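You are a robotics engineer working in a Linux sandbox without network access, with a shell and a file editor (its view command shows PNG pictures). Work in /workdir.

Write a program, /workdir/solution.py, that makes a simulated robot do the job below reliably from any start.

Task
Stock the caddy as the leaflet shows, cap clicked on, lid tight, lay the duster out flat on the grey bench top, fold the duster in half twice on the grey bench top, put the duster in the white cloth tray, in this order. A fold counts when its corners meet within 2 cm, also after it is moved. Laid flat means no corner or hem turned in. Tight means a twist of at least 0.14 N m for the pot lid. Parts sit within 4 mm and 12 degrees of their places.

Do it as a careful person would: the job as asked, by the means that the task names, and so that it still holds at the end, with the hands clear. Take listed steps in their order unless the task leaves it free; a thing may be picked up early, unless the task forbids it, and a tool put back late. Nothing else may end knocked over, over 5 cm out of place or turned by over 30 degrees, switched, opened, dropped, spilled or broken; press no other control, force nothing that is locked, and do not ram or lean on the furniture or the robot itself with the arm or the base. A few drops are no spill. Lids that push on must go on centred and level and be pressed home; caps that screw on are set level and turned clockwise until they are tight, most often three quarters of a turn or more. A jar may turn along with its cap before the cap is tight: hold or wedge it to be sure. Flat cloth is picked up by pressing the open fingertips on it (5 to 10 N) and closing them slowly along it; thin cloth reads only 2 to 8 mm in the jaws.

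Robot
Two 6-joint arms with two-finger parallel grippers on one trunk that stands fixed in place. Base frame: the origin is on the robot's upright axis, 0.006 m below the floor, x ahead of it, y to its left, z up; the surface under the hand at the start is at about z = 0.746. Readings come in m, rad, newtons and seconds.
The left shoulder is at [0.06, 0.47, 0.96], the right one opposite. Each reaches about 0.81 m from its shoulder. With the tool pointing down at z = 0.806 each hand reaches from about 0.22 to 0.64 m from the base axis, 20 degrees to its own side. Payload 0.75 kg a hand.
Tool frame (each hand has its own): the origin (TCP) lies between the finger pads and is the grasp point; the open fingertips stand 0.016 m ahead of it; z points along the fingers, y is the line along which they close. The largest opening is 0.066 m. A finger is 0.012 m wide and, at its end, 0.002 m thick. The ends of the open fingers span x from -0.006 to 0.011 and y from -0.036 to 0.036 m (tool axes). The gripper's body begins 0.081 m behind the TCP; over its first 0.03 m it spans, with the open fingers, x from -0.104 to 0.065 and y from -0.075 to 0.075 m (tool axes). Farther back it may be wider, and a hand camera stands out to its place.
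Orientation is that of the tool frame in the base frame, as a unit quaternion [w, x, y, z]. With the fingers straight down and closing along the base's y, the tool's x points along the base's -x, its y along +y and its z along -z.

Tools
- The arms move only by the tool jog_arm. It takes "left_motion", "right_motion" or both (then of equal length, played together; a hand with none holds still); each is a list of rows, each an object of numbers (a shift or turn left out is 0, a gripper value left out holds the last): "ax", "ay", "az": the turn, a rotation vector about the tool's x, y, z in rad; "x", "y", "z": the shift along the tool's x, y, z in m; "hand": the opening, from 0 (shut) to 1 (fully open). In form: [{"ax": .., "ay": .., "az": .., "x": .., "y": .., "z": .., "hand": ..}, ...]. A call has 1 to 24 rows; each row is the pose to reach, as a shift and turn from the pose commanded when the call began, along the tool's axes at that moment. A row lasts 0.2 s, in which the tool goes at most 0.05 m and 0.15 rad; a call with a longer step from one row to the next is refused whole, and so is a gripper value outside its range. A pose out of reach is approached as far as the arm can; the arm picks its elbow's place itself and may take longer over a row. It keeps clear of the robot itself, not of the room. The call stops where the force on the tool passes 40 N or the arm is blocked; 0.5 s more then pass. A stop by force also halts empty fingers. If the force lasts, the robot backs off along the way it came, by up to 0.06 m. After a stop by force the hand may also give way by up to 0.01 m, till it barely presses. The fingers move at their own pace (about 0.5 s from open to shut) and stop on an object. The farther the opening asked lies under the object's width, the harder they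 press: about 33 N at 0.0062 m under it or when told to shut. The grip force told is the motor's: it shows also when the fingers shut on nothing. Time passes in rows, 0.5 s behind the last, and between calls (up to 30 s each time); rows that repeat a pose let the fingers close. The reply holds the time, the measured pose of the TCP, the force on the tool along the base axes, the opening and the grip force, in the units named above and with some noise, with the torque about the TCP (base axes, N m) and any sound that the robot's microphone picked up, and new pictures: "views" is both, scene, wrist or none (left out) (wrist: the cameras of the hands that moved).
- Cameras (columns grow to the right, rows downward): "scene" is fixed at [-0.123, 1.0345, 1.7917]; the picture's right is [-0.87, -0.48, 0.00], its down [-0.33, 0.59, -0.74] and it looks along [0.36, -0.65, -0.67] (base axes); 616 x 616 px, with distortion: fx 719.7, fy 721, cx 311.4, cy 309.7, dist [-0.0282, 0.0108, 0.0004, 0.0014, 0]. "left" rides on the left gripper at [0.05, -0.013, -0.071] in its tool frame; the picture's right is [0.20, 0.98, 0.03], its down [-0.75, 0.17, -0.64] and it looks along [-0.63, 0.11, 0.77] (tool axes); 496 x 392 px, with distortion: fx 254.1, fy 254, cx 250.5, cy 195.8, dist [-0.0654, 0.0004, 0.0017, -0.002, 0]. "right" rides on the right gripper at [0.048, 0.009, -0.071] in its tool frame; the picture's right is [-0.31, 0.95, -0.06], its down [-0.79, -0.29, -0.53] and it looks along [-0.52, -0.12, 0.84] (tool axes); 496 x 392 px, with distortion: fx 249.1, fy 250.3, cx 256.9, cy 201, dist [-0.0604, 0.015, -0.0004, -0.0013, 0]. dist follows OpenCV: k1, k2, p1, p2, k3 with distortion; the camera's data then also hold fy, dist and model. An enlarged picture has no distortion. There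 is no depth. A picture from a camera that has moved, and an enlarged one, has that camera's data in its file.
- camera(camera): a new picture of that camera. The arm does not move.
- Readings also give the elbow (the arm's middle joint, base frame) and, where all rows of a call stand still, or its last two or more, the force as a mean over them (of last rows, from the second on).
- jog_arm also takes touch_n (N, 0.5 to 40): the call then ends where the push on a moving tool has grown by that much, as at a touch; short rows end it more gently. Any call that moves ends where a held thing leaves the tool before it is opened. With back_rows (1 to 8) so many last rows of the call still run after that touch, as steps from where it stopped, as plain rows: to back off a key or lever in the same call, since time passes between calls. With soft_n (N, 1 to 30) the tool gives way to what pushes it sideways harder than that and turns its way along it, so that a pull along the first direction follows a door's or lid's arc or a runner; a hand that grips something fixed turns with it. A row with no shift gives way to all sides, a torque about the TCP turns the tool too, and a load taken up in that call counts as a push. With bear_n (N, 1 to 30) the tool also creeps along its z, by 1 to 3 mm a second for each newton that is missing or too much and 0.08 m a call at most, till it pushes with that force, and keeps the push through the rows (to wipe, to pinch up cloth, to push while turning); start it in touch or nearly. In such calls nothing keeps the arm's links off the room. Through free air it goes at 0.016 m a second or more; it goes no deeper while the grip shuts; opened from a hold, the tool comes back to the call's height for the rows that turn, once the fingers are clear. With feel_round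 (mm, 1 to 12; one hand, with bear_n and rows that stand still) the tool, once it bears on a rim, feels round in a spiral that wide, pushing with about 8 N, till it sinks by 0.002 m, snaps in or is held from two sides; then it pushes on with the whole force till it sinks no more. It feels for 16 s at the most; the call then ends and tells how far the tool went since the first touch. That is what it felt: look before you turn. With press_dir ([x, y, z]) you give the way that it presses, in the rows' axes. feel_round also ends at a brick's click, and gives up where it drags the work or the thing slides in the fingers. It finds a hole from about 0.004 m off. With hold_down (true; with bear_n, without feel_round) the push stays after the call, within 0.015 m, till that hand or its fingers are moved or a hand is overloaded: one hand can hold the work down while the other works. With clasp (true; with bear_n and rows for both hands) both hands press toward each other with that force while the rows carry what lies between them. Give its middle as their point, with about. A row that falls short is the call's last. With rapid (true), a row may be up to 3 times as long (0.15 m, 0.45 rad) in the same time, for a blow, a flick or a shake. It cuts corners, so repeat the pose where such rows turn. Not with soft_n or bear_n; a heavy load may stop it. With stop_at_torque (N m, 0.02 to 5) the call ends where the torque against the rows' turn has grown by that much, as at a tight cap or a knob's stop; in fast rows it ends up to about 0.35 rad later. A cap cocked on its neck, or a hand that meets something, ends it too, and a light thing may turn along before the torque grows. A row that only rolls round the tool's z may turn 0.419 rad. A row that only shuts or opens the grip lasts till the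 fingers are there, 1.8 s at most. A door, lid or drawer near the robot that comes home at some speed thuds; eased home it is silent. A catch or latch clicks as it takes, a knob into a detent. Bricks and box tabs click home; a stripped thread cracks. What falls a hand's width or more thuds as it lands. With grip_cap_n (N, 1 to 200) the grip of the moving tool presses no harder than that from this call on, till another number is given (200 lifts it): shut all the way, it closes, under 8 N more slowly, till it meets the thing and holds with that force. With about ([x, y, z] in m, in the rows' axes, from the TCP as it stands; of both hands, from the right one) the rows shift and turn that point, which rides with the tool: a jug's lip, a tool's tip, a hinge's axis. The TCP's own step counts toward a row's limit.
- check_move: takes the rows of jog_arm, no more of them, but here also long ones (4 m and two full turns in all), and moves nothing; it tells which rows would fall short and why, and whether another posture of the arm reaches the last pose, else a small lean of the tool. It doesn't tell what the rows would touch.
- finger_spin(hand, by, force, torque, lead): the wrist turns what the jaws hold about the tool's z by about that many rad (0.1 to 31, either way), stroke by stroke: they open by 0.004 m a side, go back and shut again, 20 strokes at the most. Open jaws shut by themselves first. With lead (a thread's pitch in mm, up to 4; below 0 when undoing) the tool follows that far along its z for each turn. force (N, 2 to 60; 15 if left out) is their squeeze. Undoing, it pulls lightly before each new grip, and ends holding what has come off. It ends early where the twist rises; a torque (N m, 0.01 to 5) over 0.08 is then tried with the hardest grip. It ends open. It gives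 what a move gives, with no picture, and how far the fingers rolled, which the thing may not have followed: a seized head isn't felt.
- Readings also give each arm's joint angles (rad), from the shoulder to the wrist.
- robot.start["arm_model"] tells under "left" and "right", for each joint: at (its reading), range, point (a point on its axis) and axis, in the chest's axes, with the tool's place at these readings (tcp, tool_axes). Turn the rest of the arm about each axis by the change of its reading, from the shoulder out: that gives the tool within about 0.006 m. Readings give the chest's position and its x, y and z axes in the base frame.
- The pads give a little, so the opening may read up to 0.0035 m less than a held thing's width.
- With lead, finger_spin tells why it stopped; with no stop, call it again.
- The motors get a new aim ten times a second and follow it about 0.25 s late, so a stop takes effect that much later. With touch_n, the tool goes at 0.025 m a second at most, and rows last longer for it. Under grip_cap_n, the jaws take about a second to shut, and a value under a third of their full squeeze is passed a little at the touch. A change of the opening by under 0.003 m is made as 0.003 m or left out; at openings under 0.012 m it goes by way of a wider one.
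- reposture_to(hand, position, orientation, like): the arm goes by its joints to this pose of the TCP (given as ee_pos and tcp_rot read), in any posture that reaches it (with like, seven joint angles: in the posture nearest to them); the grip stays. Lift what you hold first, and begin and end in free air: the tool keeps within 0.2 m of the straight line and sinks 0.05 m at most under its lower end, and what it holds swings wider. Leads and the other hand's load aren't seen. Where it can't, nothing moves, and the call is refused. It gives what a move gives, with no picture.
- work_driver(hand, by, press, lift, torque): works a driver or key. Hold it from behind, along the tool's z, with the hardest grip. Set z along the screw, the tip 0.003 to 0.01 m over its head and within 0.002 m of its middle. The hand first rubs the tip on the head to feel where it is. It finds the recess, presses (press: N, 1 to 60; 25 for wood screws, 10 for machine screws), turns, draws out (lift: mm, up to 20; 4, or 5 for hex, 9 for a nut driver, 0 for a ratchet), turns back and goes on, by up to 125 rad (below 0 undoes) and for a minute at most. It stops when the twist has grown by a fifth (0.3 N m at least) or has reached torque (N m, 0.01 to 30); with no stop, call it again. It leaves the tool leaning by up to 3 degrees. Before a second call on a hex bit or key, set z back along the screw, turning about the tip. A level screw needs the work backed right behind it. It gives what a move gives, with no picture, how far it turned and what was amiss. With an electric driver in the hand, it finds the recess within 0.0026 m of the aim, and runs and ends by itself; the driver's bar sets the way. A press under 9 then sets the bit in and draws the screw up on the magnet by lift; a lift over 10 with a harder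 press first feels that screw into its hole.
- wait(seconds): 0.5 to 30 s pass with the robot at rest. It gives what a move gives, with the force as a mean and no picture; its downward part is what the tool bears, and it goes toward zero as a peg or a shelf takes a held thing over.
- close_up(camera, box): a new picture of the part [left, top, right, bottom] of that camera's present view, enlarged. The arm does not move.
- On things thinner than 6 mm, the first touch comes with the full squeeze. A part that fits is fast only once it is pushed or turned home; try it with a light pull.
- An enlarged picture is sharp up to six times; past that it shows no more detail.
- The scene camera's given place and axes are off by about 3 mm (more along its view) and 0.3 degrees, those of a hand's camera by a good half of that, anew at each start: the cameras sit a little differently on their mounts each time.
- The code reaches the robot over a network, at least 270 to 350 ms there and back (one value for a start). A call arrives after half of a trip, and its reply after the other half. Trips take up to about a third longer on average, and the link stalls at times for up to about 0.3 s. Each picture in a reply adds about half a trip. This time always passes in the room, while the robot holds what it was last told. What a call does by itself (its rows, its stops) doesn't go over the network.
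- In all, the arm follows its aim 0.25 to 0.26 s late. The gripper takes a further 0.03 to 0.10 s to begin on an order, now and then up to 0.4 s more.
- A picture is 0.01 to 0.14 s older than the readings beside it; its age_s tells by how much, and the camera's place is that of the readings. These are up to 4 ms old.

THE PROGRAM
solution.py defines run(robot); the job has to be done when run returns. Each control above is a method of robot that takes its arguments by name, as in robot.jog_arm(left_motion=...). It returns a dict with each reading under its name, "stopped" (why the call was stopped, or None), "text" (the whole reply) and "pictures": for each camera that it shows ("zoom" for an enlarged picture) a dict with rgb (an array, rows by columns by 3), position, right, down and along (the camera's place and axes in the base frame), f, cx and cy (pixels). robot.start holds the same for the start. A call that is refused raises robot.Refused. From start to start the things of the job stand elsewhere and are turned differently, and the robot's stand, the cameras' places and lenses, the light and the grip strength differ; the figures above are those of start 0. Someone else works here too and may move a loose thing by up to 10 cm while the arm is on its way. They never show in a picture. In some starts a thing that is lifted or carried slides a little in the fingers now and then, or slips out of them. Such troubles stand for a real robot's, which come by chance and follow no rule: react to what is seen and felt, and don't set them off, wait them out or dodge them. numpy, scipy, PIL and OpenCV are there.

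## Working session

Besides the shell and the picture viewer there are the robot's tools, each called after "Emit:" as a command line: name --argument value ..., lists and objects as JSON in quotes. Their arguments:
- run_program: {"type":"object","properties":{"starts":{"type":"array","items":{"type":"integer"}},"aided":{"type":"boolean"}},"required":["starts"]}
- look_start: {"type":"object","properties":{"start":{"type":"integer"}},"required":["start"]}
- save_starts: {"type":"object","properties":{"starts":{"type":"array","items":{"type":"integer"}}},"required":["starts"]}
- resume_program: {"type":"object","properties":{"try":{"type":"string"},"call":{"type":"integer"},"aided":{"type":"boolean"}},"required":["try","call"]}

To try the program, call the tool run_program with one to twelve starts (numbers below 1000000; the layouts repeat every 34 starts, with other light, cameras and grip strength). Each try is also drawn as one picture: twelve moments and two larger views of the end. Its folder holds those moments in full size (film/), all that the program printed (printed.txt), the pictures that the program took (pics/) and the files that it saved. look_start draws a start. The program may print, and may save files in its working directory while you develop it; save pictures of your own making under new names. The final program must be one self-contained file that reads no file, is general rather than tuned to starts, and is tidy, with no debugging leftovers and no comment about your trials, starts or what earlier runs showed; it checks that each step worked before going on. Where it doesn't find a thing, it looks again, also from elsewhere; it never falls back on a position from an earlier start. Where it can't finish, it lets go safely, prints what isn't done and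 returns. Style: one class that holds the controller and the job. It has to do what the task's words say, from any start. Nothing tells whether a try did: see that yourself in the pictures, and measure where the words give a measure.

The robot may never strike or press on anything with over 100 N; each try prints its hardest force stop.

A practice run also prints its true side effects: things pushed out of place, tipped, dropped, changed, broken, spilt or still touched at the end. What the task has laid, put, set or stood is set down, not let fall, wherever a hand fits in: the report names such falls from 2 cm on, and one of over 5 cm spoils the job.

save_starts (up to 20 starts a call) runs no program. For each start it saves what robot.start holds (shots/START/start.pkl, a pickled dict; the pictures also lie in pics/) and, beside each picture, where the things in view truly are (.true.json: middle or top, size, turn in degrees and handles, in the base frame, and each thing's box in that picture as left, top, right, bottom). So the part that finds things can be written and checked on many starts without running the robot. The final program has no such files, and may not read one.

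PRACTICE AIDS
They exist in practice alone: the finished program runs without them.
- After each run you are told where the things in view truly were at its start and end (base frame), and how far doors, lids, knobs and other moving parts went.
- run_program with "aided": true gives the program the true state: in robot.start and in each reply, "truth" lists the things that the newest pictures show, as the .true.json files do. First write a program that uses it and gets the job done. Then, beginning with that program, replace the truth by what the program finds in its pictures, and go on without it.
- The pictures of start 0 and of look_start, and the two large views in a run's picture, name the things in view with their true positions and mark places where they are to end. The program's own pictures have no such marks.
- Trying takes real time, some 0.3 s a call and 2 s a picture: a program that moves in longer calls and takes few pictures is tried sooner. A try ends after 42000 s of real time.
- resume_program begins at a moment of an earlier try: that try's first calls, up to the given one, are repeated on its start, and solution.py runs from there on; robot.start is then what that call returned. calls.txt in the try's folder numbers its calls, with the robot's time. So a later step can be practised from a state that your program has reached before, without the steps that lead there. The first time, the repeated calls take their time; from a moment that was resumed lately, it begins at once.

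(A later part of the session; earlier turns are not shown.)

```bash
cd /workdir && sed -n 300,489p src/60_stock.py; cat tmp/c0.py; cat tmp/n.sh tmp/s.sh tmp/show.py tmp/mont.py
```

```text
    def check_load(self, hand):
        """Measure how a part sits in the hand, and where the caddy under it stands."""
        name = self.held[hand][0]
        points = np.vstack([self.extent(name, self.load_pose(hand), 0.008),
                            carry(self.seat(name, CADDY_SIZE[2]), box_corners((0.06, 0.06, 0)))])
        views = [self.look(hand, points), self.look("scene", points)]
        guess, pivot = self.load_pose(hand), GRIP_AT[name] * UP
        self.track_caddy(views[0])
        spread = np.array([0.015, 0.05, 0.05 * (name in BARS), 0.002, 0.001, 0.003])
        score, frame = self.fit_load(views, name, guess, pivot)
        self.note('load', name, 'polish', score, (frame - guess)[:3, 3] * 1000)  #D
        frame, found, _ = fit_pose(views, outline_of(name, True), frame, spread / 2, (0.0012, 0.0007), pivot)
        self.note('   fit', found, (frame - guess)[:3, 3] * 1000, np.degrees(turn_vector((inverse(guess) @ frame)[:3, :3])), self.miss(name, frame))  #D
        for view in views: self.draw(view, [outline_of(name), caddy_outline], [frame, self.place["caddy"]], 'held_' + name)  #D
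        self.held[hand] = (name, inverse(self.tool(hand)) @ frame)

    def upright(self, hand, name):
        """The tool pose near the present one that has the load upright at its seat."""
        frame = self.load_pose(hand)
        return pose(swing(frame[:3, 2], UP) @ frame[:3, :3], self.seat(name)[:3, 3]) @ inverse(self.held[hand][1])

    def foot_height(self, hand):
        return self.load_pose(hand)[2, 3] - self.level

    def enter(self, hand, name, aside):
        """Lower a part past the rim, stirring it if it stands on that; gives whether it went in."""
        _, home, rim, _ = SEATS[name]
        tool = shifted(self.upright(hand, name), aside + (rim - home) * UP)
        for gap in (0.008, 0.0035):
            if gap > 0.005 or self.foot_height(hand) > rim + gap + 0.001:
                self.approach(hand, tool, (gap,))
        self.note('over', (self.load_pose(hand) - self.seat(name, rim))[:3, 3] * 1000, self.q[hand])  #D
        self.slide(hand, shifted(tool, -0.004 * UP), 0.003, touching=True)
        for radius in (0.0025, 0.0035, 0.0045, 0.006, 0.0):
            self.note('down', (self.load_pose(hand) - self.seat(name, rim))[:3, 3] * 1000, self.force(hand))  #D
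            if self.foot_height(hand) < rim - 0.0025:
                return True
            if radius:
                self.stir(hand, radius)
        return False

    def sink(self, hand, name):
        """Lower a part that has entered; gives whether it got home without leaning over."""
        _, home, rim, _ = SEATS[name]
        urge, stalls = 0.0, 0
        while stalls < 4:
            before = self.foot_height(hand)
            goal = max(before - (0.005 if before > rim - 0.006 else 0.009), home - 0.002)
            self.slide(hand, shifted(self.upright(hand, name), (goal - home - urge) * UP), 0.005, touching=True)
            self.note('sink', (self.load_pose(hand) - self.seat(name))[:3, 3] * 1000, self.force(hand))  #D
            height = self.foot_height(hand)
            if length(flat((self.load_pose(hand) - self.seat(name))[:3, 3])) > 0.003 + 0.25 * (rim - height):
                return False
            if height < home + 0.002 or name == "cap":
                return True
            urge = np.clip(urge + 0.6 * (height - goal), 0.0, 0.005)
            if height > before - 0.002:
                stalls += 1
                self.stir(hand, 0.003)
        return self.foot_height(hand) < home + 0.004

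    def fit_in(self, hand):
        """Bring the held part home in the caddy."""
        name = self.held[hand][0]
        hole, home, rim, clear = SEATS[name]
        placing = self.best_placing(hand, self.held[hand], self.seat(name), ("caddy", hole))
        if not placing:
            return self.put_aside(hand)
        self.travel(hand, self.posture(hand, shifted(placing[1], (clear - home + 0.03) * UP)))
        for attempt in range(7):
            self.slide(hand, shifted(self.upright(hand, name), (rim - home + 0.012 + 0.006 * (name == "cap")) * UP), 0.012)
            self.check_load(hand)
            if self.load_pose(hand)[2, 2] < np.cos(0.15):
                return self.slide(hand, shifted(self.tool(hand), 0.025 * UP))
            if self.enter(hand, name, 0.002 * (attempt > 1) * heading(attempt * 2.4)) and self.sink(hand, name):
                break
        else:
            raise RuntimeError(f"the {name} doesn't go in")
        if name == "cap":
            for force in (10, 18, 24, 28):
                heard = self.push(hand, force)
                if "snap" in heard or "click" in heard:
                    break
            else:
                self.note('NO SNAP', (self.load_pose(hand) - self.seat(name))[:3, 3] * 1000)  #D
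                raise RuntimeError("the cap doesn't click on")
        self.place[name] = self.load_pose(hand)
        self.seated.append(name)
        self.let_go(hand)

    def check_seat(self, hand, name):
        """Look whether a part that the hand has let go of sits in its place."""
        view = self.look(hand, self.extent(name, margin=0.02))
        guess = self.seat(name) @ pose(about_z(bearing((inverse(self.seat(name)) @ self.place[name])[:, 0])), 0)
        score, frame = polish([view], outline_of(name, True), guess, [0.03, 0.03, 0.2 * (name in BARS), 0.001, 0.001, 0.002], 0 * UP)
        self.note('seat', name, score, (frame - guess)[:3, 3] * 1000, np.degrees(np.arccos(frame[2, 2])), self.miss(name, guess))  #D
        self.draw(view, outline_of(name), frame, 'seat_' + name)  #D
        self.place[name] = self.seat(name)
        if score < 0.17:
            self.seated.remove(name)
            self.lost[name] = self.lost["caddy"] = self.place.pop(name)[:3, 3]
            raise RuntimeError(f"the {name} didn't stay in its place")

    def lid_stroke(self, hand):
        """Tool poses that turn the lid clockwise, as far and as upright as there is room for."""
        frame, options = self.seat("lid"), []
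        way = bearing(frame[:3, 3] - SHOULDER[hand])
        for lean in (0.0, 0.15, 0.3, 0.45, 0.6, 0.75, 0.9):
            runs, last = [[]], None
            for yaw in np.arange(2.6, -2.6, -0.1):
                tool = pose(about_z(way + yaw), frame[:3, 3]) @ inverse(grip_of(0.006, lean))
                q = self.posture(hand, tool)
                if last is not None and np.abs(q - last).max() > 0.35:
                    runs.append([])
                if self.ease(hand, tool, 0.058, ("lid", "pot"), None, (0.025, 0.055), 0.002) is None or q[1] > JOINT_HIGH[1] - 0.03:
                    runs.append([])
                else:
                    runs[-1].append(tool)
                last = q
            stroke = max(runs, key=len)
            bend = min((self.posture(hand, tool)[2] for tool in stroke[len(stroke) // 2:][:1]), default=0.0)
            options.append((min(len(stroke), 16) + 9 * (len(stroke) > 4) - 10 * lean - 8 * max(0.0, 0.85 - bend), stroke))
        stroke = max(options, key=lambda option: option[0])[1]
        if len(stroke) < 4:
            raise RuntimeError("there is no room to turn the lid")
        return stroke[max(0, len(stroke) // 2 - 10):][:20]

    def wedged(self, hand, tools, tilts):
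        """Postures that tilt the pot, held by its lid, in its hole."""
        pivot = self.seat("pot", 0.018)[:3, 3]
        return [self.posture(hand, shifted(hinge(turn(unit(flat(tool[:3, 0])) * tilt), pivot) @ tool, 0.0176 * abs(tilt) * UP))
                for tool, tilt in zip(tools, np.broadcast_to(tilts, len(tools)))]

    def twist(self, hand, stroke, force, tilt=0.0):
        """Turn the lid by one stroke; gives the twist that is felt at its end.

        The pot is kept from turning along by pressing it down, or more firmly by
        tilting it so that it wedges in its hole.
        """
        def aims(tools, parts):
            path = self.wedged(hand, tools, tilt * np.array(parts))
            return {hand: self.lead(hand, path) + [self.strain(hand, q, force * part) for q, part in zip(path, parts)]}

        self.approach(hand, stroke[0], (0.016, 0.005, 0.0))
        self.set_jaws(hand, 0.0)
        if not self.holds(hand, "lid"):
            raise RuntimeError("the jaws missed the lid")
        self.play(aims(stroke[:1] * 4, (0.25, 0.5, 0.75, 1.0)))
        stopped = self.play(aims(stroke, [1.0] * len(stroke)), stop_at_torque=0.24)["stopped"] or ""
        felt = 0.24 if "torque" in stopped else self.now[hand + "_moment"][2]
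        self.note('twist', force, tilt, felt, self.force(hand), self.now[hand + '_moment'], self.width(hand), self.now[hand + '_grasp_force'])  #D
        end = np.argmax([tool[:3, 1] @ self.tool(hand)[:3, 1] for tool in stroke])
        self.play(aims([stroke[end]] * 3, (0.6, 0.2, 0.0)))
        self.set_jaws(hand, 0.058)
        raised = [shifted(tool, 0.05 * UP) for tool in stroke[end::-1]]
        self.follow({hand: self.straight_path(hand, stroke[end], raised[0]) + self.straight_path(hand, raised[0], raised[-1])})
        view = self.look(hand, self.extent("pot", margin=0.035))
        self.note('REL', [(self.true(n)['yaw'], self.true(n)['tilt'], self.true(n)['centre'][2]) for n in ('lid', 'pot', 'caddy') if self.true(n)])  #D
        self.track_caddy(view)
        return felt

    def tighten_lid(self):
        """Run the lid down its thread, then turn it against the wedged pot till it resists."""
        hand, tilt, firm = self.stocker, 0.19, 0
        stroke = inverse(pose(np.eye(3), self.seat("lid")[:3, 3])) @ self.lid_stroke(hand)
        self.note('stroke', len(stroke), np.arccos(-stroke[0][2, 2]))  #D

        def here(tools):
            return [shifted(tool, self.seat("lid")[:3, 3]) for tool in tools]

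        self.travel(hand, self.posture(hand, shifted(here(stroke)[0], 0.05 * UP)), 0.058)
        self.track_caddy(self.look(hand, self.extent("pot", margin=0.035)))
        while self.lid_turn < 9.0:
            self.twist(hand, here(stroke), 12.0 if self.lid_turn else 7.0)
            self.lid_turn += 0.1 * (len(stroke) - 1)
        ways = [(side, [between(stroke[i], stroke[i + 3], part) for part in np.linspace(0, 1, 10)])
                for side in (-1, 1) for i in range(len(stroke) - 3)]
        side, stroke = max(ways, key=lambda way: min(
            min(joint_room(q), 0.2) + 20 * min(self.clearance(hand, q, 0.046, ("lid", "pot")), 0.012) - 0.03 * way[0]
            for q in self.wedged(hand, here(way[1][::3]), 0.26 * way[0])))
        self.slide(hand, shifted(here(stroke)[0], 0.05 * UP))
        for _ in range(14):
            before = self.place["caddy"]
            felt = self.twist(hand, here(stroke), 6.0, side * tilt)
            dragged = before[:3, 1] @ self.place["caddy"][:3, 0] < -0.07
            firm += int(felt > 0.21) + int(felt > 0.34) + int(dragged)
            if firm >= 2:
                return
            tilt = min(tilt + 0.02 * (felt <= 0.21 and not dragged), 0.32)
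        raise RuntimeError("the lid doesn't get tight")
def setup(j):
    c=(j.tool('left')[:3,3]+j.tool('right')[:3,3])/2; c=np.array([c[0]+.15,c[1],j.level])
    for cam in j.wide: j.balance(cam,c)
    j.find_caddy(); j.adopt_truth()
    for h in ('right','left'):
        j.calibrate(h); j.adopt_truth()
        if h=='right': j.travel(h,j.resting_posture(h,away_from=j.caddy_corners()))
    j.mark('cal')
def tips(j,h): return carry(j.tool(h),TIPS)
def both(j,goals,step=.025,widths=None,**o):
    """goals: hand -> (R, tips)"""
    n=max(max(length(p-tips(j,h))/step,length(turn_vector(j.tool(h)[:3,:3].T@R))/.12) for h,(R,p) in goals.items())
    P={h:[between(pose(j.tool(h)[:3,:3],tips(j,h)),pose(R,p),s) for s in j.eased(n)] for h,(R,p) in goals.items()}
    return j.follow({h:[j.posture(h,j.within_reach(h,T[:3,:3],T[:3,3])) for T in P[h]] for h in P},widths,**o)
def snap(j,tag,c=None,r=.25,hh=.05):
    c=np.array(j.true('duster')['centre']) if c is None else c;c[2]=j.level
    j.look('scene',c+box_corners((2*r*.8,2*r*.8,hh)));d=j.true('duster')
    j.note(tag,((np.array(d['own_corners'])+j.off-[0,0,j.level])*1000).round().astype(int).tolist(),d.get('lies_open'),round(d['top_z']+j.off[2]-j.level,3),[j.width(h) for h in HANDS],round(time.time()-j.t0),{k:v for k,v in d.items() if k not in('name','centre','corners','own_corners','top_z','lies_open','box')})
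    return np.array(d['own_corners'])+j.off
def pinch(j,G,w=.04,f=5):
    G={h:(j.within_reach(h,R,p,True)[:3,:3],p) for h,(R,p) in G.items()}
    j.follow({h:j.route(h,j.posture(h,j.within_reach(h,R,p+.09*UP))) for h,(R,p) in G.items()},{h:w for h in G})
    both(j,{h:(R,p+.004*UP) for h,(R,p) in G.items()})
    j.play({h:[j.aim[h]]*14 for h in G},{h:np.r_[[w]*5,np.linspace(w,0,9)] for h in G},bear_n=f)
    j.play({h:[j.aim[h]] for h in G},{h:0 for h in G})
    for h in G: j.note('pinched',h,j.width(h),j.force(h),(tips(j,h)-G[h][1])*1000,'lean',np.degrees(np.arccos(-G[h][0][2,2])))
def park(j): j.follow({h:j.route(h,j.resting_posture(h,level_grid(np.array([.45,-.05,j.level]),.2,.05).reshape(-1,3))) for h in HANDS})
def L(j,p,z=0): return np.array([p[0],p[1],j.level+z])
def hold(j,x,z,d,step=.025,yaw=.7,y=-.05,**o): both(j,{h:(pointing_down(yaw*SENSE[h]),L(j,[x,y-SENSE[h]*d/2],z)) for h in HANDS},step,**o)
def span(j): return length(tips(j,'left')-tips(j,'right'))
def stretch(j,x,z,d0,yaw=.7):
    for d in np.arange(d0,.4,.012):
        hold(j,x,z,d,yaw=yaw);j.note('stretch',d,span(j),j.force('left'),j.force('right'))
        if span(j)<d-.007:break
    return span(j)
def press(j,G,W,depth=.005):
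    G={h:(j.within_reach(h,R,p-.01*UP,True)[:3,:3],p) for h,(R,p) in G.items()}
    j.follow({h:j.route(h,j.posture(h,j.within_reach(h,R,p+.06*UP))) for h,(R,p) in G.items()},W)
    both(j,{h:(R,p+.014*UP) for h,(R,p) in G.items()})
    j.play({h:j.lead(h,[j.posture(h,pose(R,p+z*UP-R@TIPS)) for z in (.008,.002,-depth)]) for h,(R,p) in G.items()})
    for h in G: j.note('pressed',h,j.force(h),(tips(j,h)-G[h][1])*1000,'lean',np.degrees(np.arccos(-G[h][0][2,2])))
    return G
def jaws(j,W,rate=.006):
    n=int(max(abs(w-j.width(h)) for h,w in W.items())/rate)+1
    j.play({h:[j.aim[h]]*n for h in W},{h:np.linspace(j.width(h),w,n+1)[1:] for h,w in W.items()});j.note('jaws',[j.width(h) for h in W],round(time.time()-j.t0))
def resync(j):
    j.call('wait',seconds=.5)
    for h in HANDS: j.lose_aim(h)
def jaw_rot(h,p,d):
    a=bearing(d)+np.pi/2;r=bearing(p-SHOULDER[h]);return pointing_down(r+wrap(2*(a-r))/2)
def sweep(j,G,out,w0,w1,z,n=8):
    W=np.linspace(w0,w1,n+1)[1:]
    j.play({h:j.lead(h,[j.posture(h,pose(R,p+out[h]*w/2+z*UP-R@TIPS)) for w in W]) for h,(R,p) in G.items()},{h:W for h in G})
def nip(j,P,out,w=.035,depth=.004):
    G=press(j,{h:(jaw_rot(h,p,out[h]),p+out[h]*w/2) for h,p in P.items()},{h:w for h in P},depth);G={h:(G[h][0],P[h]) for h in P}
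    W=np.linspace(w,0,9)[1:]
    j.play({h:[backward(h,shifted(forward(h,j.aim[h]),out[h]*(v-w)/2)) for v in W] for h in P},{h:W for h in P})
    j.play({h:[j.aim[h]] for h in P},{h:0 for h in P})
    for h in P: j.note('nip',h,j.width(h),(tips(j,h)-P[h])*1000);j.look(h,tips(j,h)+box_corners((.08,.08,.02)))
    return G
def arc(j,G,E,height,n=16):
    S=j.eased(n);A=S*np.pi;P={}
    for h,(R,p) in G.items():
        P[h]=[]
        for a in A:
            T=between(pose(R,p),pose(*E[h]),(1-np.cos(a))/4+a/np.pi/2);P[h].append(j.posture(h,j.within_reach(h,T[:3,:3],T[:3,3]+height*np.sin(a)*UP)))
    j.follow(P)
def letgo(j,E,out,w=.03):
    for h in E: j.look(h,tips(j,h)+box_corners((.08,.08,.02)));j.note('at',(tips(j,h)-E[h][1])*1000,j.width(h))
    sweep(j,E,out,0,w,0,4);both(j,{h:(R,p+out[h]*.04+.008*UP) for h,(R,p) in E.items()},.01);both(j,{h:(R,p+out[h]*.04+.08*UP) for h,(R,p) in E.items()})
def grab(j,G,w=.045,f=5):
    todo=dict(G);done={}
    for k in range(3):
        g=press(j,todo,{h:w for h in todo},.002)
        j.play({h:[j.aim[h]]*9 for h in g},{h:np.r_[w,w,np.linspace(w,0,7)] for h in g},bear_n=f)
        j.play({h:[j.aim[h]] for h in g},{h:0 for h in g})
        for h in g:
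            j.note('grab',h,j.width(h),j.force(h),(tips(j,h)-g[h][1])*1000);j.look(h,tips(j,h)+box_corners((.1,.1,.02)));done[h]=g[h]
            if j.width(h)>.0008: del todo[h]
        if not todo: break
        j.play({h:[j.aim[h]] for h in todo},{h:w for h in todo});w=min(.066,w+.01);f+=2
    return done
def drape(j,G,d,drop,extra=.03,tilt=0.):
    """lift, go against d by drop, come down along d"""
    both(j,{h:(R,p+(drop+.02)*UP) for h,(R,p) in G.items()},.02);snap(j,'hang',hh=.2)
    both(j,{h:(R,p+(drop+.0)*UP-d*(drop+extra)*.6) for h,(R,p) in G.items()},.02)
    E={h:(turn(np.cross(UP,d)*tilt)@R,p+.006*UP+d*(drop+extra)*.4) for h,(R,p) in G.items()}
    both(j,{h:(R,p-d*extra*.7+.01*UP) for h,(R,p) in E.items()},.015);both(j,E,.01)
    for h in E: j.look(h,tips(j,h)+box_corners((.1,.1,.02)))
    sweep(j,E,{h:d for h in E},0,.02,0,3);both(j,{h:(R,p+d*.02+.07*UP) for h,(R,p) in E.items()},.015)
    return E
#!/bin/bash
# usage: n.sh RUNGLOB 'regex' [width]
for d in /workdir/runs/$1; do echo "== $(basename $d)"; grep -E "$2" $d/notes.txt | sed -e "s/('vs truth', /(/" -e 's/  */ /g' | cut -c1-${3:-170}; done
#!/bin/bash
# s.sh RUN FROM_REGEX COUNT EXCLUDE
echo "== $1"; sed -e "s/('vs truth', /(/" -e 's/  */ /g' -e 's/(the readings are.*//' -e 's/; the commanded pose is now the measured one//' /workdir/runs/$1/notes.txt | awk "/$2/{p=1} /Traceback/{p=0} p" | grep -vE "${4:-zzz}" | head -$3 | cut -c1-${5:-140}
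"""show.py COLS W item... ; item = RUN:N (view of call N), RUN:fN (fit pictures of call N), or a file"""
from dev.util import *
cols,w=int(sys.argv[1]),int(sys.argv[2]);ims=[];C={}
for a in sys.argv[3:]:
    if ':' not in a: L=[cv2.imread(a)]
    else:
        run,ns=a.split(':');L=[]
        for n in ns.split(','):
            if n[0]=='f': L+=[cv2.imread(f) for f in sorted(glob.glob(f'runs/{run}/fit_{int(n[1:]):03d}_*'))]
            else:
                V=C.setdefault(run,None) or views(run);C[run]=V;k=max(k for k in V if k<=int(n));L.append(bgr(load(V[k])['image']))
    for im in L:
        s=w/max(im.shape[:2]);im=cv2.resize(im,None,fx=s,fy=s,interpolation=cv2.INTER_AREA);cv2.putText(im,a[-22:],(3,12),0,.4,(255,255,255));ims.append(im)
H=max(i.shape[0] for i in ims);ims=[np.pad(i,((0,H-i.shape[0]),(0,w-i.shape[1]),(0,0))) for i in ims]
while len(ims)%cols: ims.append(ims[0]*0)
cv2.imwrite('tmp/o.png',np.vstack([np.hstack(ims[i:i+cols]) for i in range(0,len(ims),cols)]))
import sys,cv2,numpy as np
def mont(files,out,cols=3,size=None,label=True):
    ims=[]
    for f in files:
        im=cv2.imread(f) if isinstance(f,str) else f
        if size: 
            s=size/max(im.shape[:2]); im=cv2.resize(im,None,fx=s,fy=s,interpolation=cv2.INTER_AREA if s<1 else cv2.INTER_CUBIC)
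        else: im=im.copy()
        if label and isinstance(f,str): cv2.putText(im,f.split('/')[-1][:-4],(3,14),0,0.45,(0,255,255),1)
        ims.append(im)
    H=max(i.shape[0] for i in ims);W=max(i.shape[1] for i in ims)
    cols=min(cols,len(ims))
    rows=(len(ims)+cols-1)//cols
    o=np.zeros((rows*H,cols*W,3),np.uint8)
    for k,im in enumerate(ims): o[k//cols*H:k//cols*H+im.shape[0],k%cols*W:k%cols*W+im.shape[1]]=im
    cv2.imwrite(out,o)
if __name__=='__main__':
    mont(sys.argv[4:],sys.argv[1],int(sys.argv[2]),int(sys.argv[3]) or None)
```

```bash
cd /workdir && tmp/n.sh '028*' 'FAILED|twist|REL|RESYNC|NO SNAP' 150 | awk '/twist/{t=$0;next} /REL/{print substr(t,1,32), substr($0, index($0,"REL"));next} {print}' | grep -v ' 12.0 0.0\| 7.0 0.0' | cut -c1-170
```

```text
== 028_start11
[103 166.4] FAILED stock ('pot',) the pot is not where it was
[228 410.7] twist 6.0 -0.19 0.16 REL [(-48.0, 0, 0.802), (-84.0, 0, 0.778), (-87.0, 0, 0.76)]
[238 428.2] twist 6.0 -0.21 0.28 REL [(-63.0, 0, 0.802), (-100.0, 0, 0.778), (-87.0, 0, 0.76)]
[248 445.4] twist 6.0 -0.21 0.16 REL [(-78.0, 0, 0.802), (-115.0, 0, 0.778), (-88.0, 0, 0.76)]
[258 463.5] twist 6.0 -0.23 0.21 REL [(-94.0, 0, 0.802), (-125.0, 0, 0.778), (-88.0, 0, 0.76)]
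[268 481.7] twist 6.0 -0.25 0.21 REL [(-105.0, 0, 0.802), (-133.0, 0, 0.778), (-89.0, 0, 0.76)]
[278 497.5] twist 6.0 -0.27 0.24 REL [(-105.0, 0, 0.802), (-133.0, 0, 0.778), (-90.0, 0, 0.76)]
[296 545.8] RESYNC left [ 2.62 17.97 -21.15 -25.9 17.23 30.47]
[320 587.4] FAILED stock ('rod',) the rod can't be taken this way
[358 661.8] FAILED stock ('stone',) something is in the hand's way
[371 685.1] FAILED stock ('stone',) the stone was not found
[381 711.0] FAILED stock ('stone',) something is in the hand's way
[394 734.2] FAILED stock ('stone',) the stone was not found
[401 749.4] FAILED stock ('stone',) the stone was not found
== 028_start14
[244 448.5] twist 6.0 0.19 0.16  REL [(74.0, 0, 0.805), (127.0, 0, 0.781), (-101.0, 0, 0.763)]
[254 466.3] twist 6.0 0.21 0.22  REL [(61.0, 0, 0.805), (127.0, 0, 0.781), (-102.0, 0, 0.763)]
[264 483.6] twist 6.0 0.21 0.01  REL [(39.0, 0, 0.805), (107.0, 0, 0.781), (-104.0, 0, 0.763)]
[274 502.3] twist 6.0 0.23 0.24  REL [(36.0, 0, 0.805), (104.0, 0, 0.781), (-106.0, 0, 0.763)]
[284 527.7] FAILED stock ('brush',) the brush can't be taken this way
[334 635.9] RESYNC left [ 0.09 9.56 -5.16 -28.99 2.92 21.57]
[357 681.8] FAILED stock ('stone',) the stone can't be taken this way
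[364 696.5] FAILED stock ('stone',) the stone can't be taken this way
== 028_start15
[211 371.3] RESYNC left [ -0.53 -7.38 60.2 -3.47 -25.66 9.25]
[289 514.6] twist 6.0 -0.19 0.21 REL [(-179.0, 0, 0.804), (-172.0, 0, 0.781), (-108.0, 0, 0.763)]
[299 532.5] twist 6.0 -0.21 0.04 REL [(165.0, 0, 0.804), (171.0, 0, 0.781), (-108.0, 0, 0.763)]
[309 551.2] twist 6.0 -0.23 0.31 REL [(151.0, 0, 0.804), (164.0, 0, 0.781), (-109.0, 0, 0.763)]
[319 569.5] twist 6.0 -0.23 0.11 REL [(136.0, 0, 0.804), (149.0, 0, 0.781), (-109.0, 0, 0.763)]
[329 587.5] twist 6.0 -0.25 0.24 REL [(128.0, 0, 0.804), (141.0, 0, 0.781), (-108.0, 0, 0.763)]
[417 778.8] RESYNC left [ 4.41 1.47 4.89 -28.52 -11.59 4.98]
== 028_start16
[125 209.7] FAILED stock ('cap',) the cap is not where it was
[312 547.7] twist 6.0 -0.19 0.04 REL [(-179.0, 0, 0.795), (15.0, 0, 0.772), (-86.0, 0, 0.754)]
[322 567.4] twist 6.0 -0.21 0.24 REL [(166.0, 0, 0.795), (11.0, 0, 0.772), (-86.0, 0, 0.754)]
[332 585.4] twist 6.0 -0.21 0.08 REL [(150.0, 0, 0.795), (-4.0, 0, 0.772), (-86.0, 0, 0.754)]
[342 602.4] twist 6.0 -0.23 0.29 REL [(136.0, 0, 0.795), (-16.0, 0, 0.772), (-86.0, 0, 0.754)]
[352 626.0] FAILED stock ('brush',) the brush can't be taken this way
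[359 637.8] FAILED stock ('brush',) the brush can't be taken this way
[398 717.4] FAILED stock ('rod',) the rod can't be taken this way
[439 799.7] FAILED stock ('stone',) the stone can't be taken this way
== 028_start17
[220 386.7] twist 6.0 -0.19 0.03 REL [(-23.0, 0, 0.794), (177.0, 0, 0.77), (-177.0, 0, 0.752)]
[230 403.7] twist 6.0 -0.21 0.24 REL [(-38.0, 0, 0.793), (169.0, 0, 0.77), (-177.0, 0, 0.752)]
[240 420.3] twist 6.0 -0.21 0.09 REL [(-54.0, 0, 0.793), (153.0, 0, 0.77), (-177.0, 0, 0.752)]
[250 436.9] twist 6.0 -0.23 0.31 REL [(-70.0, 0, 0.793), (146.0, 0, 0.77), (-177.0, 0, 0.752)]
[326 595.7] FAILED stock ('stone',) the stone can't be taken this way
== 028_start19
[251 464.4] twist 6.0 -0.19 0.24 REL [(-79.0, 0, 0.804), (-130.0, 0, 0.78), (-71.0, 0, 0.762)]
[261 482.2] twist 6.0 -0.19 0.17 REL [(-93.0, 0, 0.804), (-142.0, 0, 0.78), (-71.0, 0, 0.762)]
[271 499.9] twist 6.0 -0.21 0.26 REL [(-110.0, 0, 0.804), (-155.0, 0, 0.78), (-72.0, 0, 0.762)]
[281 524.4] FAILED stock ('brush',) the brush can't be taken this way
[320 601.0] FAILED stock ('rod',) the rod can't be taken this way
== 028_start20
[221 402.1] twist 6.0 -0.19 0.02 REL [(-125.0, 0, 0.801), (-151.0, 0, 0.777), (-124.0, 0, 0.759)]
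[231 420.3] twist 6.0 -0.21 0.02 REL [(-142.0, 0, 0.801), (-168.0, 0, 0.777), (-125.0, 0, 0.759)]
[241 438.4] twist 6.0 -0.23 0.04 REL [(-159.0, 0, 0.801), (178.0, 0, 0.777), (-125.0, 0, 0.759)]
[251 457.9] twist 6.0 -0.25 0.24 REL [(-174.0, 0, 0.801), (173.0, 0, 0.777), (-125.0, 0, 0.759)]
[261 476.4] twist 6.0 -0.25 0.0  REL [(170.0, 0, 0.801), (157.0, 0, 0.777), (-126.0, 0, 0.759)]
[271 496.0] twist 6.0 -0.27 0.24 REL [(154.0, 0, 0.801), (142.0, 0, 0.777), (-127.0, 0, 0.759)]
== 028_start9
[170 289.3] FAILED stock ('cap',) the cap is out of reach
[174 296.3] FAILED stock ('cap',) the cap is out of reach
[177 300.4] FAILED stock ('cap',) the cap is out of reach
[180 304.6] FAILED stock ('cap',) the cap is out of reach
[183 308.7] FAILED stock ('cap',) the cap is out of reach
```

```bash
cd /workdir && tmp/s.sh 028_start11 'MARK tight' 90 'sink|down|over|   fit|track' 150
```

```text
== 028_start11
[282 502.8] MARK tight real 461 cpu 19
[286 509.9] bar brush 0.499 ([3.7, -2.7, -1.0], 117.0, 90)
[286 509.9] bar rod 0.6262 ([5.2, -3.6, -2.2], 100.0, 90)
[286 509.9] bar stone 0.4794 ([198.3, -25.6, 1.5], 7.0, 90)
[286 509.9] rest 0.6601 ([4.4, -3.2, -0.0], -57.0, 0) 123.4647
[286 509.9] grip brush [-4. 0. 18.] [ 1. 0. -0.]
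[288 521.6] rest 0.3369 ([4.5, -3.3, -0.0], -57.0, 0) 123.4499
[288 521.6] sight brush 0.3617 ([4.0, -3.5, -1.0], 117.0, 90)
[291 526.9] pick brush [1.31 2.02 0.63] lean 0.0416 play 0.016 room 0.4641
[292 529.1] closed right brush 0.0129
[296 545.8] RESYNC left [ 2.62 17.97 -21.15 -25.9 17.23 30.47]
[298 545.8] meet 0.41 [-1.97 -0.32 0.5 ] [0.18 3.32 0.64] ([2.4, -0.8, 1.3], 82.0, 35)
[302 554.0] closed left brush 0.0129
[309 569.1] load brush polish 0.3527 [ 1.56 0.79 -2.08]
[309 569.1] fit [0.86 0.29] [ 1.35 0.83 -2.29] [ 0.71 -0.49 1.68] ([-0.2, -0.2, -1.1], 35.0, 1)
[318 583.6] seat brush 0.3957 [ 1.05 -1.18 0.24] 0.5758 ([-0.4, 0.5, 0.0], 35.0, 0)
[318 583.6] MARK brush real 545 cpu 32
[318 583.6] grip rod [-4. 0. 38.] [ 1. 0. -0.]
[320 587.4] rest 0.6756 ([4.4, -3.5, -0.0], -57.0, 0) 123.4365
[320 587.4] sight rod 0.5143 ([4.8, -3.8, -2.5], 107.0, 90)
[320 587.4] FAILED stock ('rod',) the rod can't be taken this way
[324 594.7] grip rod [-1. 0. 38.] [ 1. 0. -0.]
[326 596.8] rest 0.6829 ([4.5, -3.2, -0.0], -57.0, 0) 123.3934
[326 596.8] sight rod 0.5284 ([5.0, -2.2, -3.5], 107.0, 90)
[329 602.1] pick rod [1. 0.69 0.72] lean 0.0258 play 0.016 room 0.3141
[330 604.0] closed right rod 0.0114
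[335 617.3] meet 0.5989 [1.13 0.32 2.27] [ 0.17 0.83 30.67] ([2.7, 0.2, -0.0], 90.0, 39)
[339 626.4] closed left rod 0.0112
[346 641.0] load rod polish 0.7734 [ 1.01 0.49 -0.51]
[346 641.0] fit [0.99 0.9 ] [ 1.04 0.34 -1.03] [ 0.34 -0.29 1.62] ([0.1, -0.1, 0.0], 69.0, 0)
[355 655.2] seat rod 0.8027 [ 1.54 -0.64 1.08] 0.3613 ([-1.3, 0.6, 0.0], 69.0, 0)
[355 655.2] MARK rod real 612 cpu 36
[358 661.8] FAILED stock ('stone',) something is in the hand's way
[366 677.4] dragged stone [-27.91 11.75 -4.02] [ 4. 2.2 -3.9] 0.0
[371 685.1] bar stone 0.4094 ([204.8, -25.8, 8.8], 7.0, 90)
[371 685.1] rest 0.4433 ([5.3, -3.0, -0.0], -57.0, 0) 123.6261
[371 685.1] FAILED stock ('stone',) the stone was not found
[378 700.9] bar stone 0.4934 ([209.8, -22.7, 2.5], 7.0, 90)
[378 700.9] rest 0.6896 ([4.2, -2.6, -0.0], -57.0, 0) 123.4833
[381 711.0] FAILED stock ('stone',) something is in the hand's way
[389 726.3] dragged stone [-27.77 12.48 -3.49] [ 4.5 0.6 -2.2] 0.0
[394 734.2] bar stone 0.3906 ([210.3, -26.1, 5.3], 7.0, 90)
[394 734.2] rest 0.4306 ([5.5, -2.6, -0.0], -57.0, 0) 123.7018
[394 734.2] FAILED stock ('stone',) the stone was not found
[401 749.4] bar stone 0.428 ([211.9, -22.0, 4.1], 7.0, 90)
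[401 749.4] rest 0.7057 ([4.4, -2.6, -0.0], -57.0, 0) 123.4228
[401 749.4] FAILED stock ('stone',) the stone was not found
```

```bash
cd /workdir && python tmp/show.py 2 600 028_start11:284,286 runs/028_start11/pics/000_scene.png 028_start11:378; python - <<'E'
import json,glob
import numpy as np
for s in range(34):
    f=f'shots/{s}/pics/000_scene.true.json'
    try: T=json.load(open(f))
    except Exception as e: print(s,e); continue
    T=T if isinstance(T,list) else T.get('things')
    D={t['name']:t for t in T}
    for g in glob.glob(f'shots/{s}/pics/*t.true.json'):
        U=json.load(open(g));U=U if isinstance(U,list) else U.get('things');D.update({t['name']:t for t in U})
    r=D.get('tool rest')
    print(s,r and r['centre'][:2],[(n[:5],D[n]['centre'],round(float(np.linalg.norm(np.array(D[n]['centre'])-r['centre'])),3) if r else None) for n in ('wire brush','brass rod','polishing stone') if n in D and (not r or np.linalg.norm(np.array(D[n]['centre'])-r['centre'])>.06)])
E
```

```text
0 [0.419, -0.374] [('polis', [0.306, -0.371, 0.752], 0.113)]
1 [0.35, -0.245] [('wire ', [0.392, -0.287, 0.765], 0.061), ('polis', [0.304, -0.289, 0.76], 0.064)]
2 [0.3, -0.386] []
3 [0.355, -0.406] [('polis', [0.287, -0.408, 0.751], 0.068)]
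4 [0.352, -0.37] [('wire ', [0.4, -0.329, 0.748], 0.064), ('polis', [0.315, -0.296, 0.747], 0.083)]
5 [0.334, -0.408] [('wire ', [0.337, -0.472, 0.765], 0.065), ('polis', [0.266, -0.418, 0.763], 0.069)]
6 [0.413, -0.337] [('polis', [0.324, -0.382, 0.747], 0.1)]
7 [0.403, -0.42] [('brass', [0.354, -0.463, 0.749], 0.066), ('polis', [0.309, -0.467, 0.737], 0.105)]
8 None [('wire ', [0.407, -0.386, 0.75], None), ('brass', [0.364, -0.401, 0.754], None), ('polis', [0.317, -0.402, 0.755], None)]
9 [0.382, -0.383] [('polis', [0.322, -0.398, 0.759], 0.062)]
10 [0.375, -0.306] [('polis', [0.308, -0.366, 0.742], 0.09)]
11 [0.32, -0.263] [('polis', [0.239, -0.301, 0.751], 0.089)]
12 [0.35, -0.306] [('polis', [0.278, -0.336, 0.755], 0.079)]
13 [0.329, -0.279] []
14 [0.37, -0.411] [('polis', [0.288, -0.43, 0.754], 0.084)]
15 [0.382, -0.415] [('wire ', [0.317, -0.426, 0.767], 0.067)]
16 [0.386, -0.355] [('brass', [0.33, -0.384, 0.756], 0.064), ('polis', [0.286, -0.372, 0.745], 0.101)]
17 [0.337, -0.456] [('wire ', [0.379, -0.407, 0.75], 0.065), ('polis', [0.29, -0.384, 0.749], 0.086)]
18 [0.399, -0.255] [('brass', [0.358, -0.212, 0.746], 0.06), ('polis', [0.315, -0.198, 0.737], 0.102)]
19 [0.397, -0.374] [('polis', [0.318, -0.353, 0.753], 0.082)]
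20 [0.331, -0.34] []
21 [0.381, -0.273] [('polis', [0.313, -0.332, 0.752], 0.09)]
22 [0.333, -0.334] []
23 [0.373, -0.343] [('wire ', [0.43, -0.414, 0.746], 0.091), ('brass', [0.384, -0.414, 0.749], 0.073), ('polis', [0.332, -0.41, 0.738], 0.079)]
24 [0.379, -0.41] [('brass', [0.314, -0.427, 0.747], 0.068), ('polis', [0.268, -0.429, 0.739], 0.113)]
25 None [('wire ', [0.429, -0.452, 0.75], None), ('brass', [0.383, -0.44, 0.748], None), ('polis', [0.342, -0.428, 0.738], None)]
26 [0.495, 0.142] [('wire ', [0.501, 0.202, 0.753], 0.061)]
27 [0.381, -0.294] [('wire ', [0.387, -0.226, 0.749], 0.069), ('polis', [0.285, -0.275, 0.742], 0.098)]
28 [0.346, -0.34] [('polis', [0.28, -0.363, 0.755], 0.071)]
29 [0.337, -0.164] [('polis', [0.276, -0.184, 0.766], 0.065)]
30 [0.367, -0.418] [('polis', [0.317, -0.36, 0.753], 0.077)]
31 [0.376, -0.262] [('polis', [0.313, -0.239, 0.753], 0.068)]
32 [0.363, -0.343] [('polis', [0.306, -0.393, 0.758], 0.076)]
33 [0.269, -0.487] [('wire ', [0.324, -0.46, 0.75], 0.063)]
```

View /workdir/tmp/o.png

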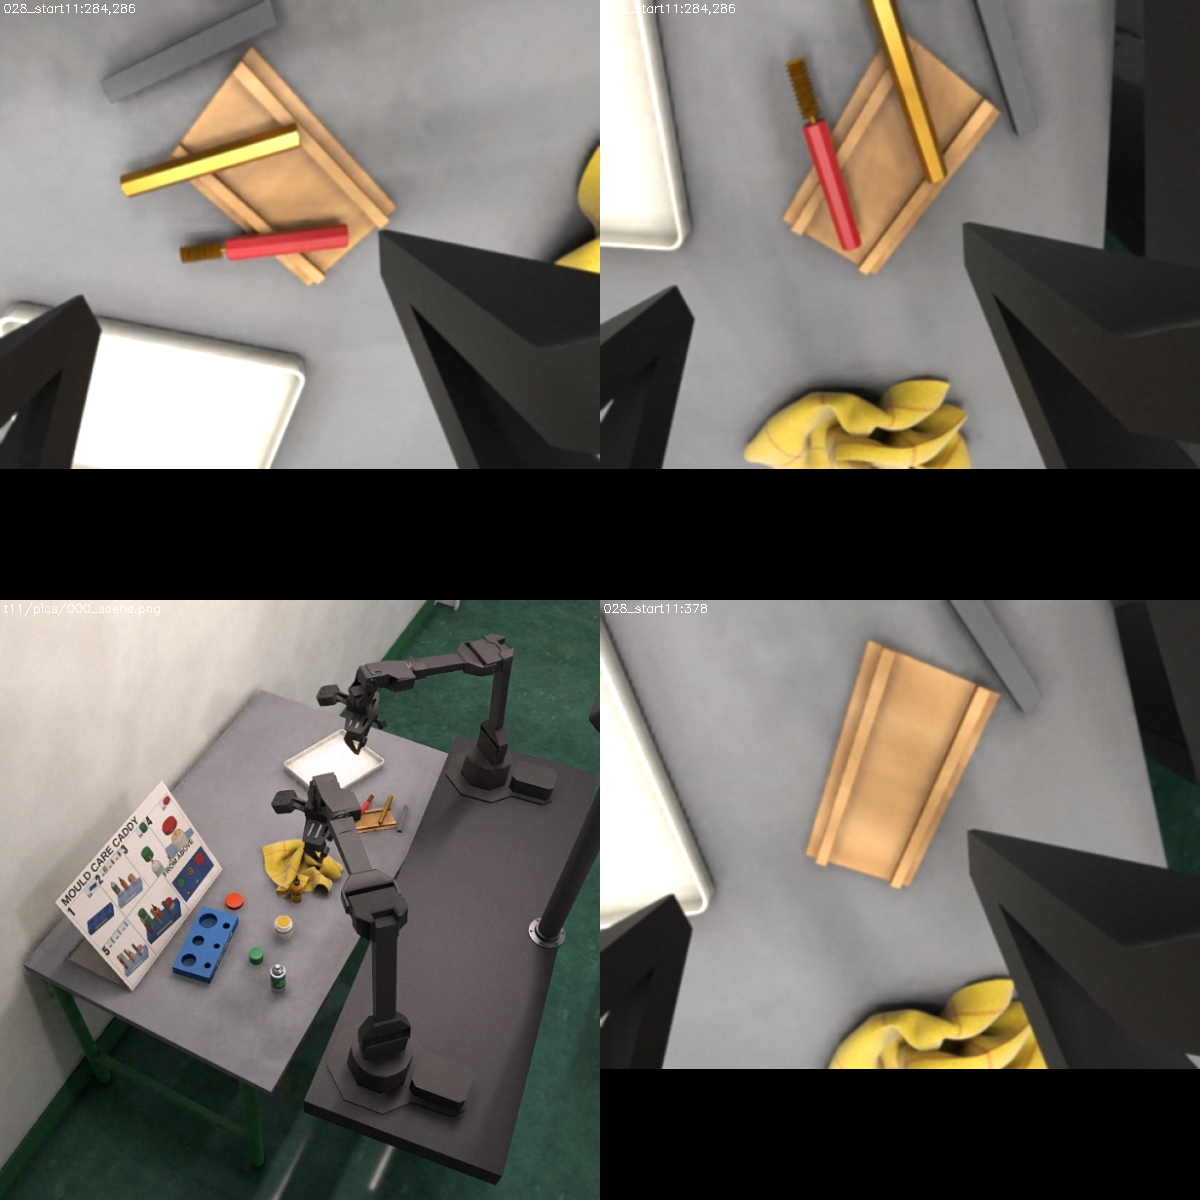

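```bash
cd /workdir && cat > tmp/r9.py <<'E'
from dev.util import *
j=state('028_start9','pot')
print(j.now['arm_model']['right'] if 'arm_model' in j.now else None)
for n in ('cap',):
    p=j.place[n][:3,3];print(p,j.level,[length(flat(p-SHOULDER[h])) for h in HANDS])
    h='right';way=unit(flat(SHOULDER[h]-p))
    for off in (.004,.01):
      top=p+HEIGHT[n]*UP+off*way
      for lean in np.arange(.7,1.45,.1):
        R=pointing_down(bearing(-way),lean);T=pose(R,top-R@TIPS);q=j.posture(h,T);print(off,round(lean,2),q,round(joint_room(q),3),round(carry(T,hand_points(0.0))[:,2].min()-j.level,3))
      T=j.within_reach(h,pointing_down(bearing(-way)),top);print(np.arccos(-T[2,2]))
E
python tmp/r9.py | cut -c1-900; tmp/s.sh 028_start9 'MARK pot' 10
```

```text
{'at': [0.39619, -0.0192, 0.0, 1.57132, -0.00087, 1.605, 0.39549], 'range': [[-3.05433, 3.05433], [-1.81514, 1.22173], [0.0, 0.0], [0.03491, 3.10669], [-3.05433, 3.05433], [-1.8326, 2.19911], [-3.05433, 3.05433]], 'point': [[0.06, -0.47, -0.048], [0.06, -0.47, 0.0], [0.06, -0.47, 0.0], [0.1096, -0.4493, 0.3011], [0.2941, -0.3721, 0.3048], [0.3863, -0.3335, 0.3067], [0.3849, -0.3342, 0.202]], 'axis': [[0.0, 0.0, 1.0], [-0.3859, 0.9225, 0.0], [0.0, 0.0, 0.0], [-0.3859, 0.9225, 0.0], [0.9224, 0.3858, 0.0188], [-0.3859, 0.9225, -0.001], [-0.0139, -0.0069, -0.9999]], 'slides': [False, False, False, False, False, False, False], 'tcp': [0.3836, -0.3349, 0.107], 'tool_axes': [[-0.9999, 0.0002, 0.0131], [0.0001, 1.0, -0.0069], [-0.0131, -0.0069, -0.9999]]}
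[ 0.67 -0.02  0.74] 0.7432157461895912 [np.float64(0.7793506360476068), np.float64(0.7543635472275424)]
0.004 0.7 [ 0.63  1.41  0.19 -0.02  0.87 -0.09] -0.305 0.024
0.004 0.8 [ 0.63  1.35  0.37 -0.02  0.65 -0.1 ] -0.207 0.024
0.004 0.9 [ 0.63  1.24  0.65 -0.01  0.38 -0.1 ] -0.098 0.024
0.004 1.0 [ 0.63  1.2   0.79  0.    0.18 -0.12] -0.06 0.023
0.004 1.1 [ 0.63  1.19  0.88  2.94  0.06 -3.06] -0.207 0.013
0.004 1.2 [ 0.63  1.2   0.93  3.09  0.22 -3.2 ] -0.355 0.002
0.004 1.3 [ 0.63  1.23  0.96  3.1   0.37 -3.22] -0.365 -0.008
0.004 1.4 [ 0.63  1.27  0.95  3.1   0.51 -3.22] -0.369 -0.018
1.1976562499984038
0.01 0.7 [ 0.63  1.41  0.19 -0.02  0.87 -0.09] -0.305 0.024
0.01 0.8 [ 0.63  1.27  0.53 -0.02  0.57 -0.1 ] -0.131 0.024
0.01 0.9 [ 0.63  1.2   0.73 -0.01  0.34 -0.1 ] -0.059 0.024
0.01 1.0 [ 0.63  1.17  0.85  0.01  0.15 -0.13] -0.073 0.023
0.01 1.1 [ 0.63  1.17  0.93  3.04  0.08 -3.15] -0.3 0.013
0.01 1.2 [ 0.63  1.18  0.98  3.09  0.25 -3.21] -0.358 0.002
0.01 1.3 [ 0.63  1.2   1.01  3.1   0.4  -3.22] -0.366 -0.008
0.01 1.4 [ 0.63  1.24  1.    3.11  0.53 -3.22] -0.37 -0.018
1.1976562499983912
== 028_start9
[170 289.3] MARK pot real 258 cpu 15
[170 289.3] FAILED stock ('cap',) the cap is out of reach
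[174 296.3] FAILED stock ('cap',) the cap is out of reach
[177 300.4] FAILED stock ('cap',) the cap is out of reach
[180 304.6] FAILED stock ('cap',) the cap is out of reach
[183 308.7] FAILED stock ('cap',) the cap is out of reach
```

```bash
cd /workdir && cat > tmp/r9.py <<'E'
from dev.util import *
j=state('028_start9','pot')
n='cap';h='right';p=j.place[n][:3,3];out=bearing(p-SHOULDER[h])
for ahead in (.006,.01,.013,.016):
  for lean in (.85,.9,.95,1.):
    g=grip_of(0.0235-(ahead-.006)*np.cos(lean),lean,ahead)
    for a in (0,np.pi):
      T=pose(about_z(out+a),p)@inverse(g)
      if T[:3,2]@heading(out)>0: print(ahead,lean,[j.posture(h,shifted(T,r*UP))[[1,2,4]] for r in (0,.02,.045,.075)],j.best_hold(h,(n,g)) is not None)
E
python tmp/r9.py | cut -c1-900; python - <<'E'
import json,glob
import numpy as np
for s in range(34):
    D={}
    for g in glob.glob(f'/workdir/shots/{s}/pics/*.true.json'):
        U=json.load(open(g));U=U if isinstance(U,list) else U.get('things');D.update({t['name']:t for t in U})
    o=[]
    for n in ('spray can','grease pot','oil bottle','can cap','pot lid'):
        if n in D:
            c=np.array(D[n]['centre'][:2]);d=min(np.linalg.norm(c-[.06,y]) for y in(-.47,.47))
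            if d>.69 or d<.25:o.append((n,round(d,3)))
    if o:print(s,o)
E
```

```text
0.006 0.85 [array([1.33, 0.45, 0.54]), array([1.28, 0.48, 0.56]), array([1.23, 0.49, 0.6 ]), array([1.19, 0.48, 0.65])] False
0.006 0.9 [array([1.28, 0.58, 0.41]), array([1.23, 0.61, 0.43]), array([1.18, 0.62, 0.47]), array([1.13, 0.62, 0.52])] False
0.006 0.95 [array([1.25, 0.67, 0.3 ]), array([1.2 , 0.7 , 0.32]), array([1.15, 0.71, 0.36]), array([1.1 , 0.71, 0.41])] False
0.006 1.0 [array([1.23, 0.74, 0.2 ]), array([1.18, 0.76, 0.22]), array([1.13, 0.78, 0.26]), array([1.08, 0.79, 0.3 ])] False
0.01 0.85 [array([1.29, 0.52, 0.51]), array([1.25, 0.54, 0.53]), array([1.2 , 0.55, 0.57]), array([1.16, 0.54, 0.62])] False
0.01 0.9 [array([1.25, 0.63, 0.39]), array([1.21, 0.65, 0.41]), array([1.16, 0.67, 0.44]), array([1.11, 0.66, 0.5 ])] False
0.01 0.95 [array([1.23, 0.71, 0.28]), array([1.18, 0.74, 0.3 ]), array([1.13, 0.75, 0.34]), array([1.08, 0.75, 0.39])] False
0.01 1.0 [array([1.21, 0.78, 0.18]), array([1.17, 0.8 , 0.2 ]), array([1.11, 0.82, 0.24]), array([1.06, 0.83, 0.29])] False
0.013 0.85 [array([1.27, 0.56, 0.49]), array([1.23, 0.58, 0.51]), array([1.18, 0.59, 0.55]), array([1.14, 0.58, 0.6 ])] False
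0.013 0.9 [array([1.24, 0.67, 0.37]), array([1.19, 0.69, 0.39]), array([1.14, 0.7 , 0.43]), array([1.09, 0.7 , 0.48])] False
0.013 0.95 [array([1.21, 0.74, 0.26]), array([1.17, 0.77, 0.29]), array([1.12, 0.78, 0.32]), array([1.06, 0.78, 0.37])] False
0.013 1.0 [array([1.2 , 0.81, 0.17]), array([1.15, 0.83, 0.19]), array([1.1 , 0.85, 0.22]), array([1.05, 0.85, 0.27])] True
0.016 0.85 [array([1.25, 0.6 , 0.47]), array([1.21, 0.62, 0.49]), array([1.16, 0.63, 0.53]), array([1.12, 0.62, 0.58])] False
0.016 0.9 [array([1.22, 0.7 , 0.35]), array([1.18, 0.72, 0.38]), array([1.13, 0.73, 0.41]), array([1.08, 0.73, 0.47])] False
0.016 0.95 [array([1.2 , 0.77, 0.25]), array([1.15, 0.79, 0.27]), array([1.1 , 0.81, 0.31]), array([1.05, 0.81, 0.36])] True
0.016 1.0 [array([1.19, 0.83, 0.15]), array([1.14, 0.85, 0.18]), array([1.09, 0.87, 0.21]), array([1.03, 0.88, 0.26])] True
6 [('oil bottle', np.float64(0.74))]
9 [('can cap', np.float64(0.754))]
16 [('oil bottle', np.float64(0.743))]
21 [('oil bottle', np.float64(0.193))]
26 [('grease pot', np.float64(0.181))]
```

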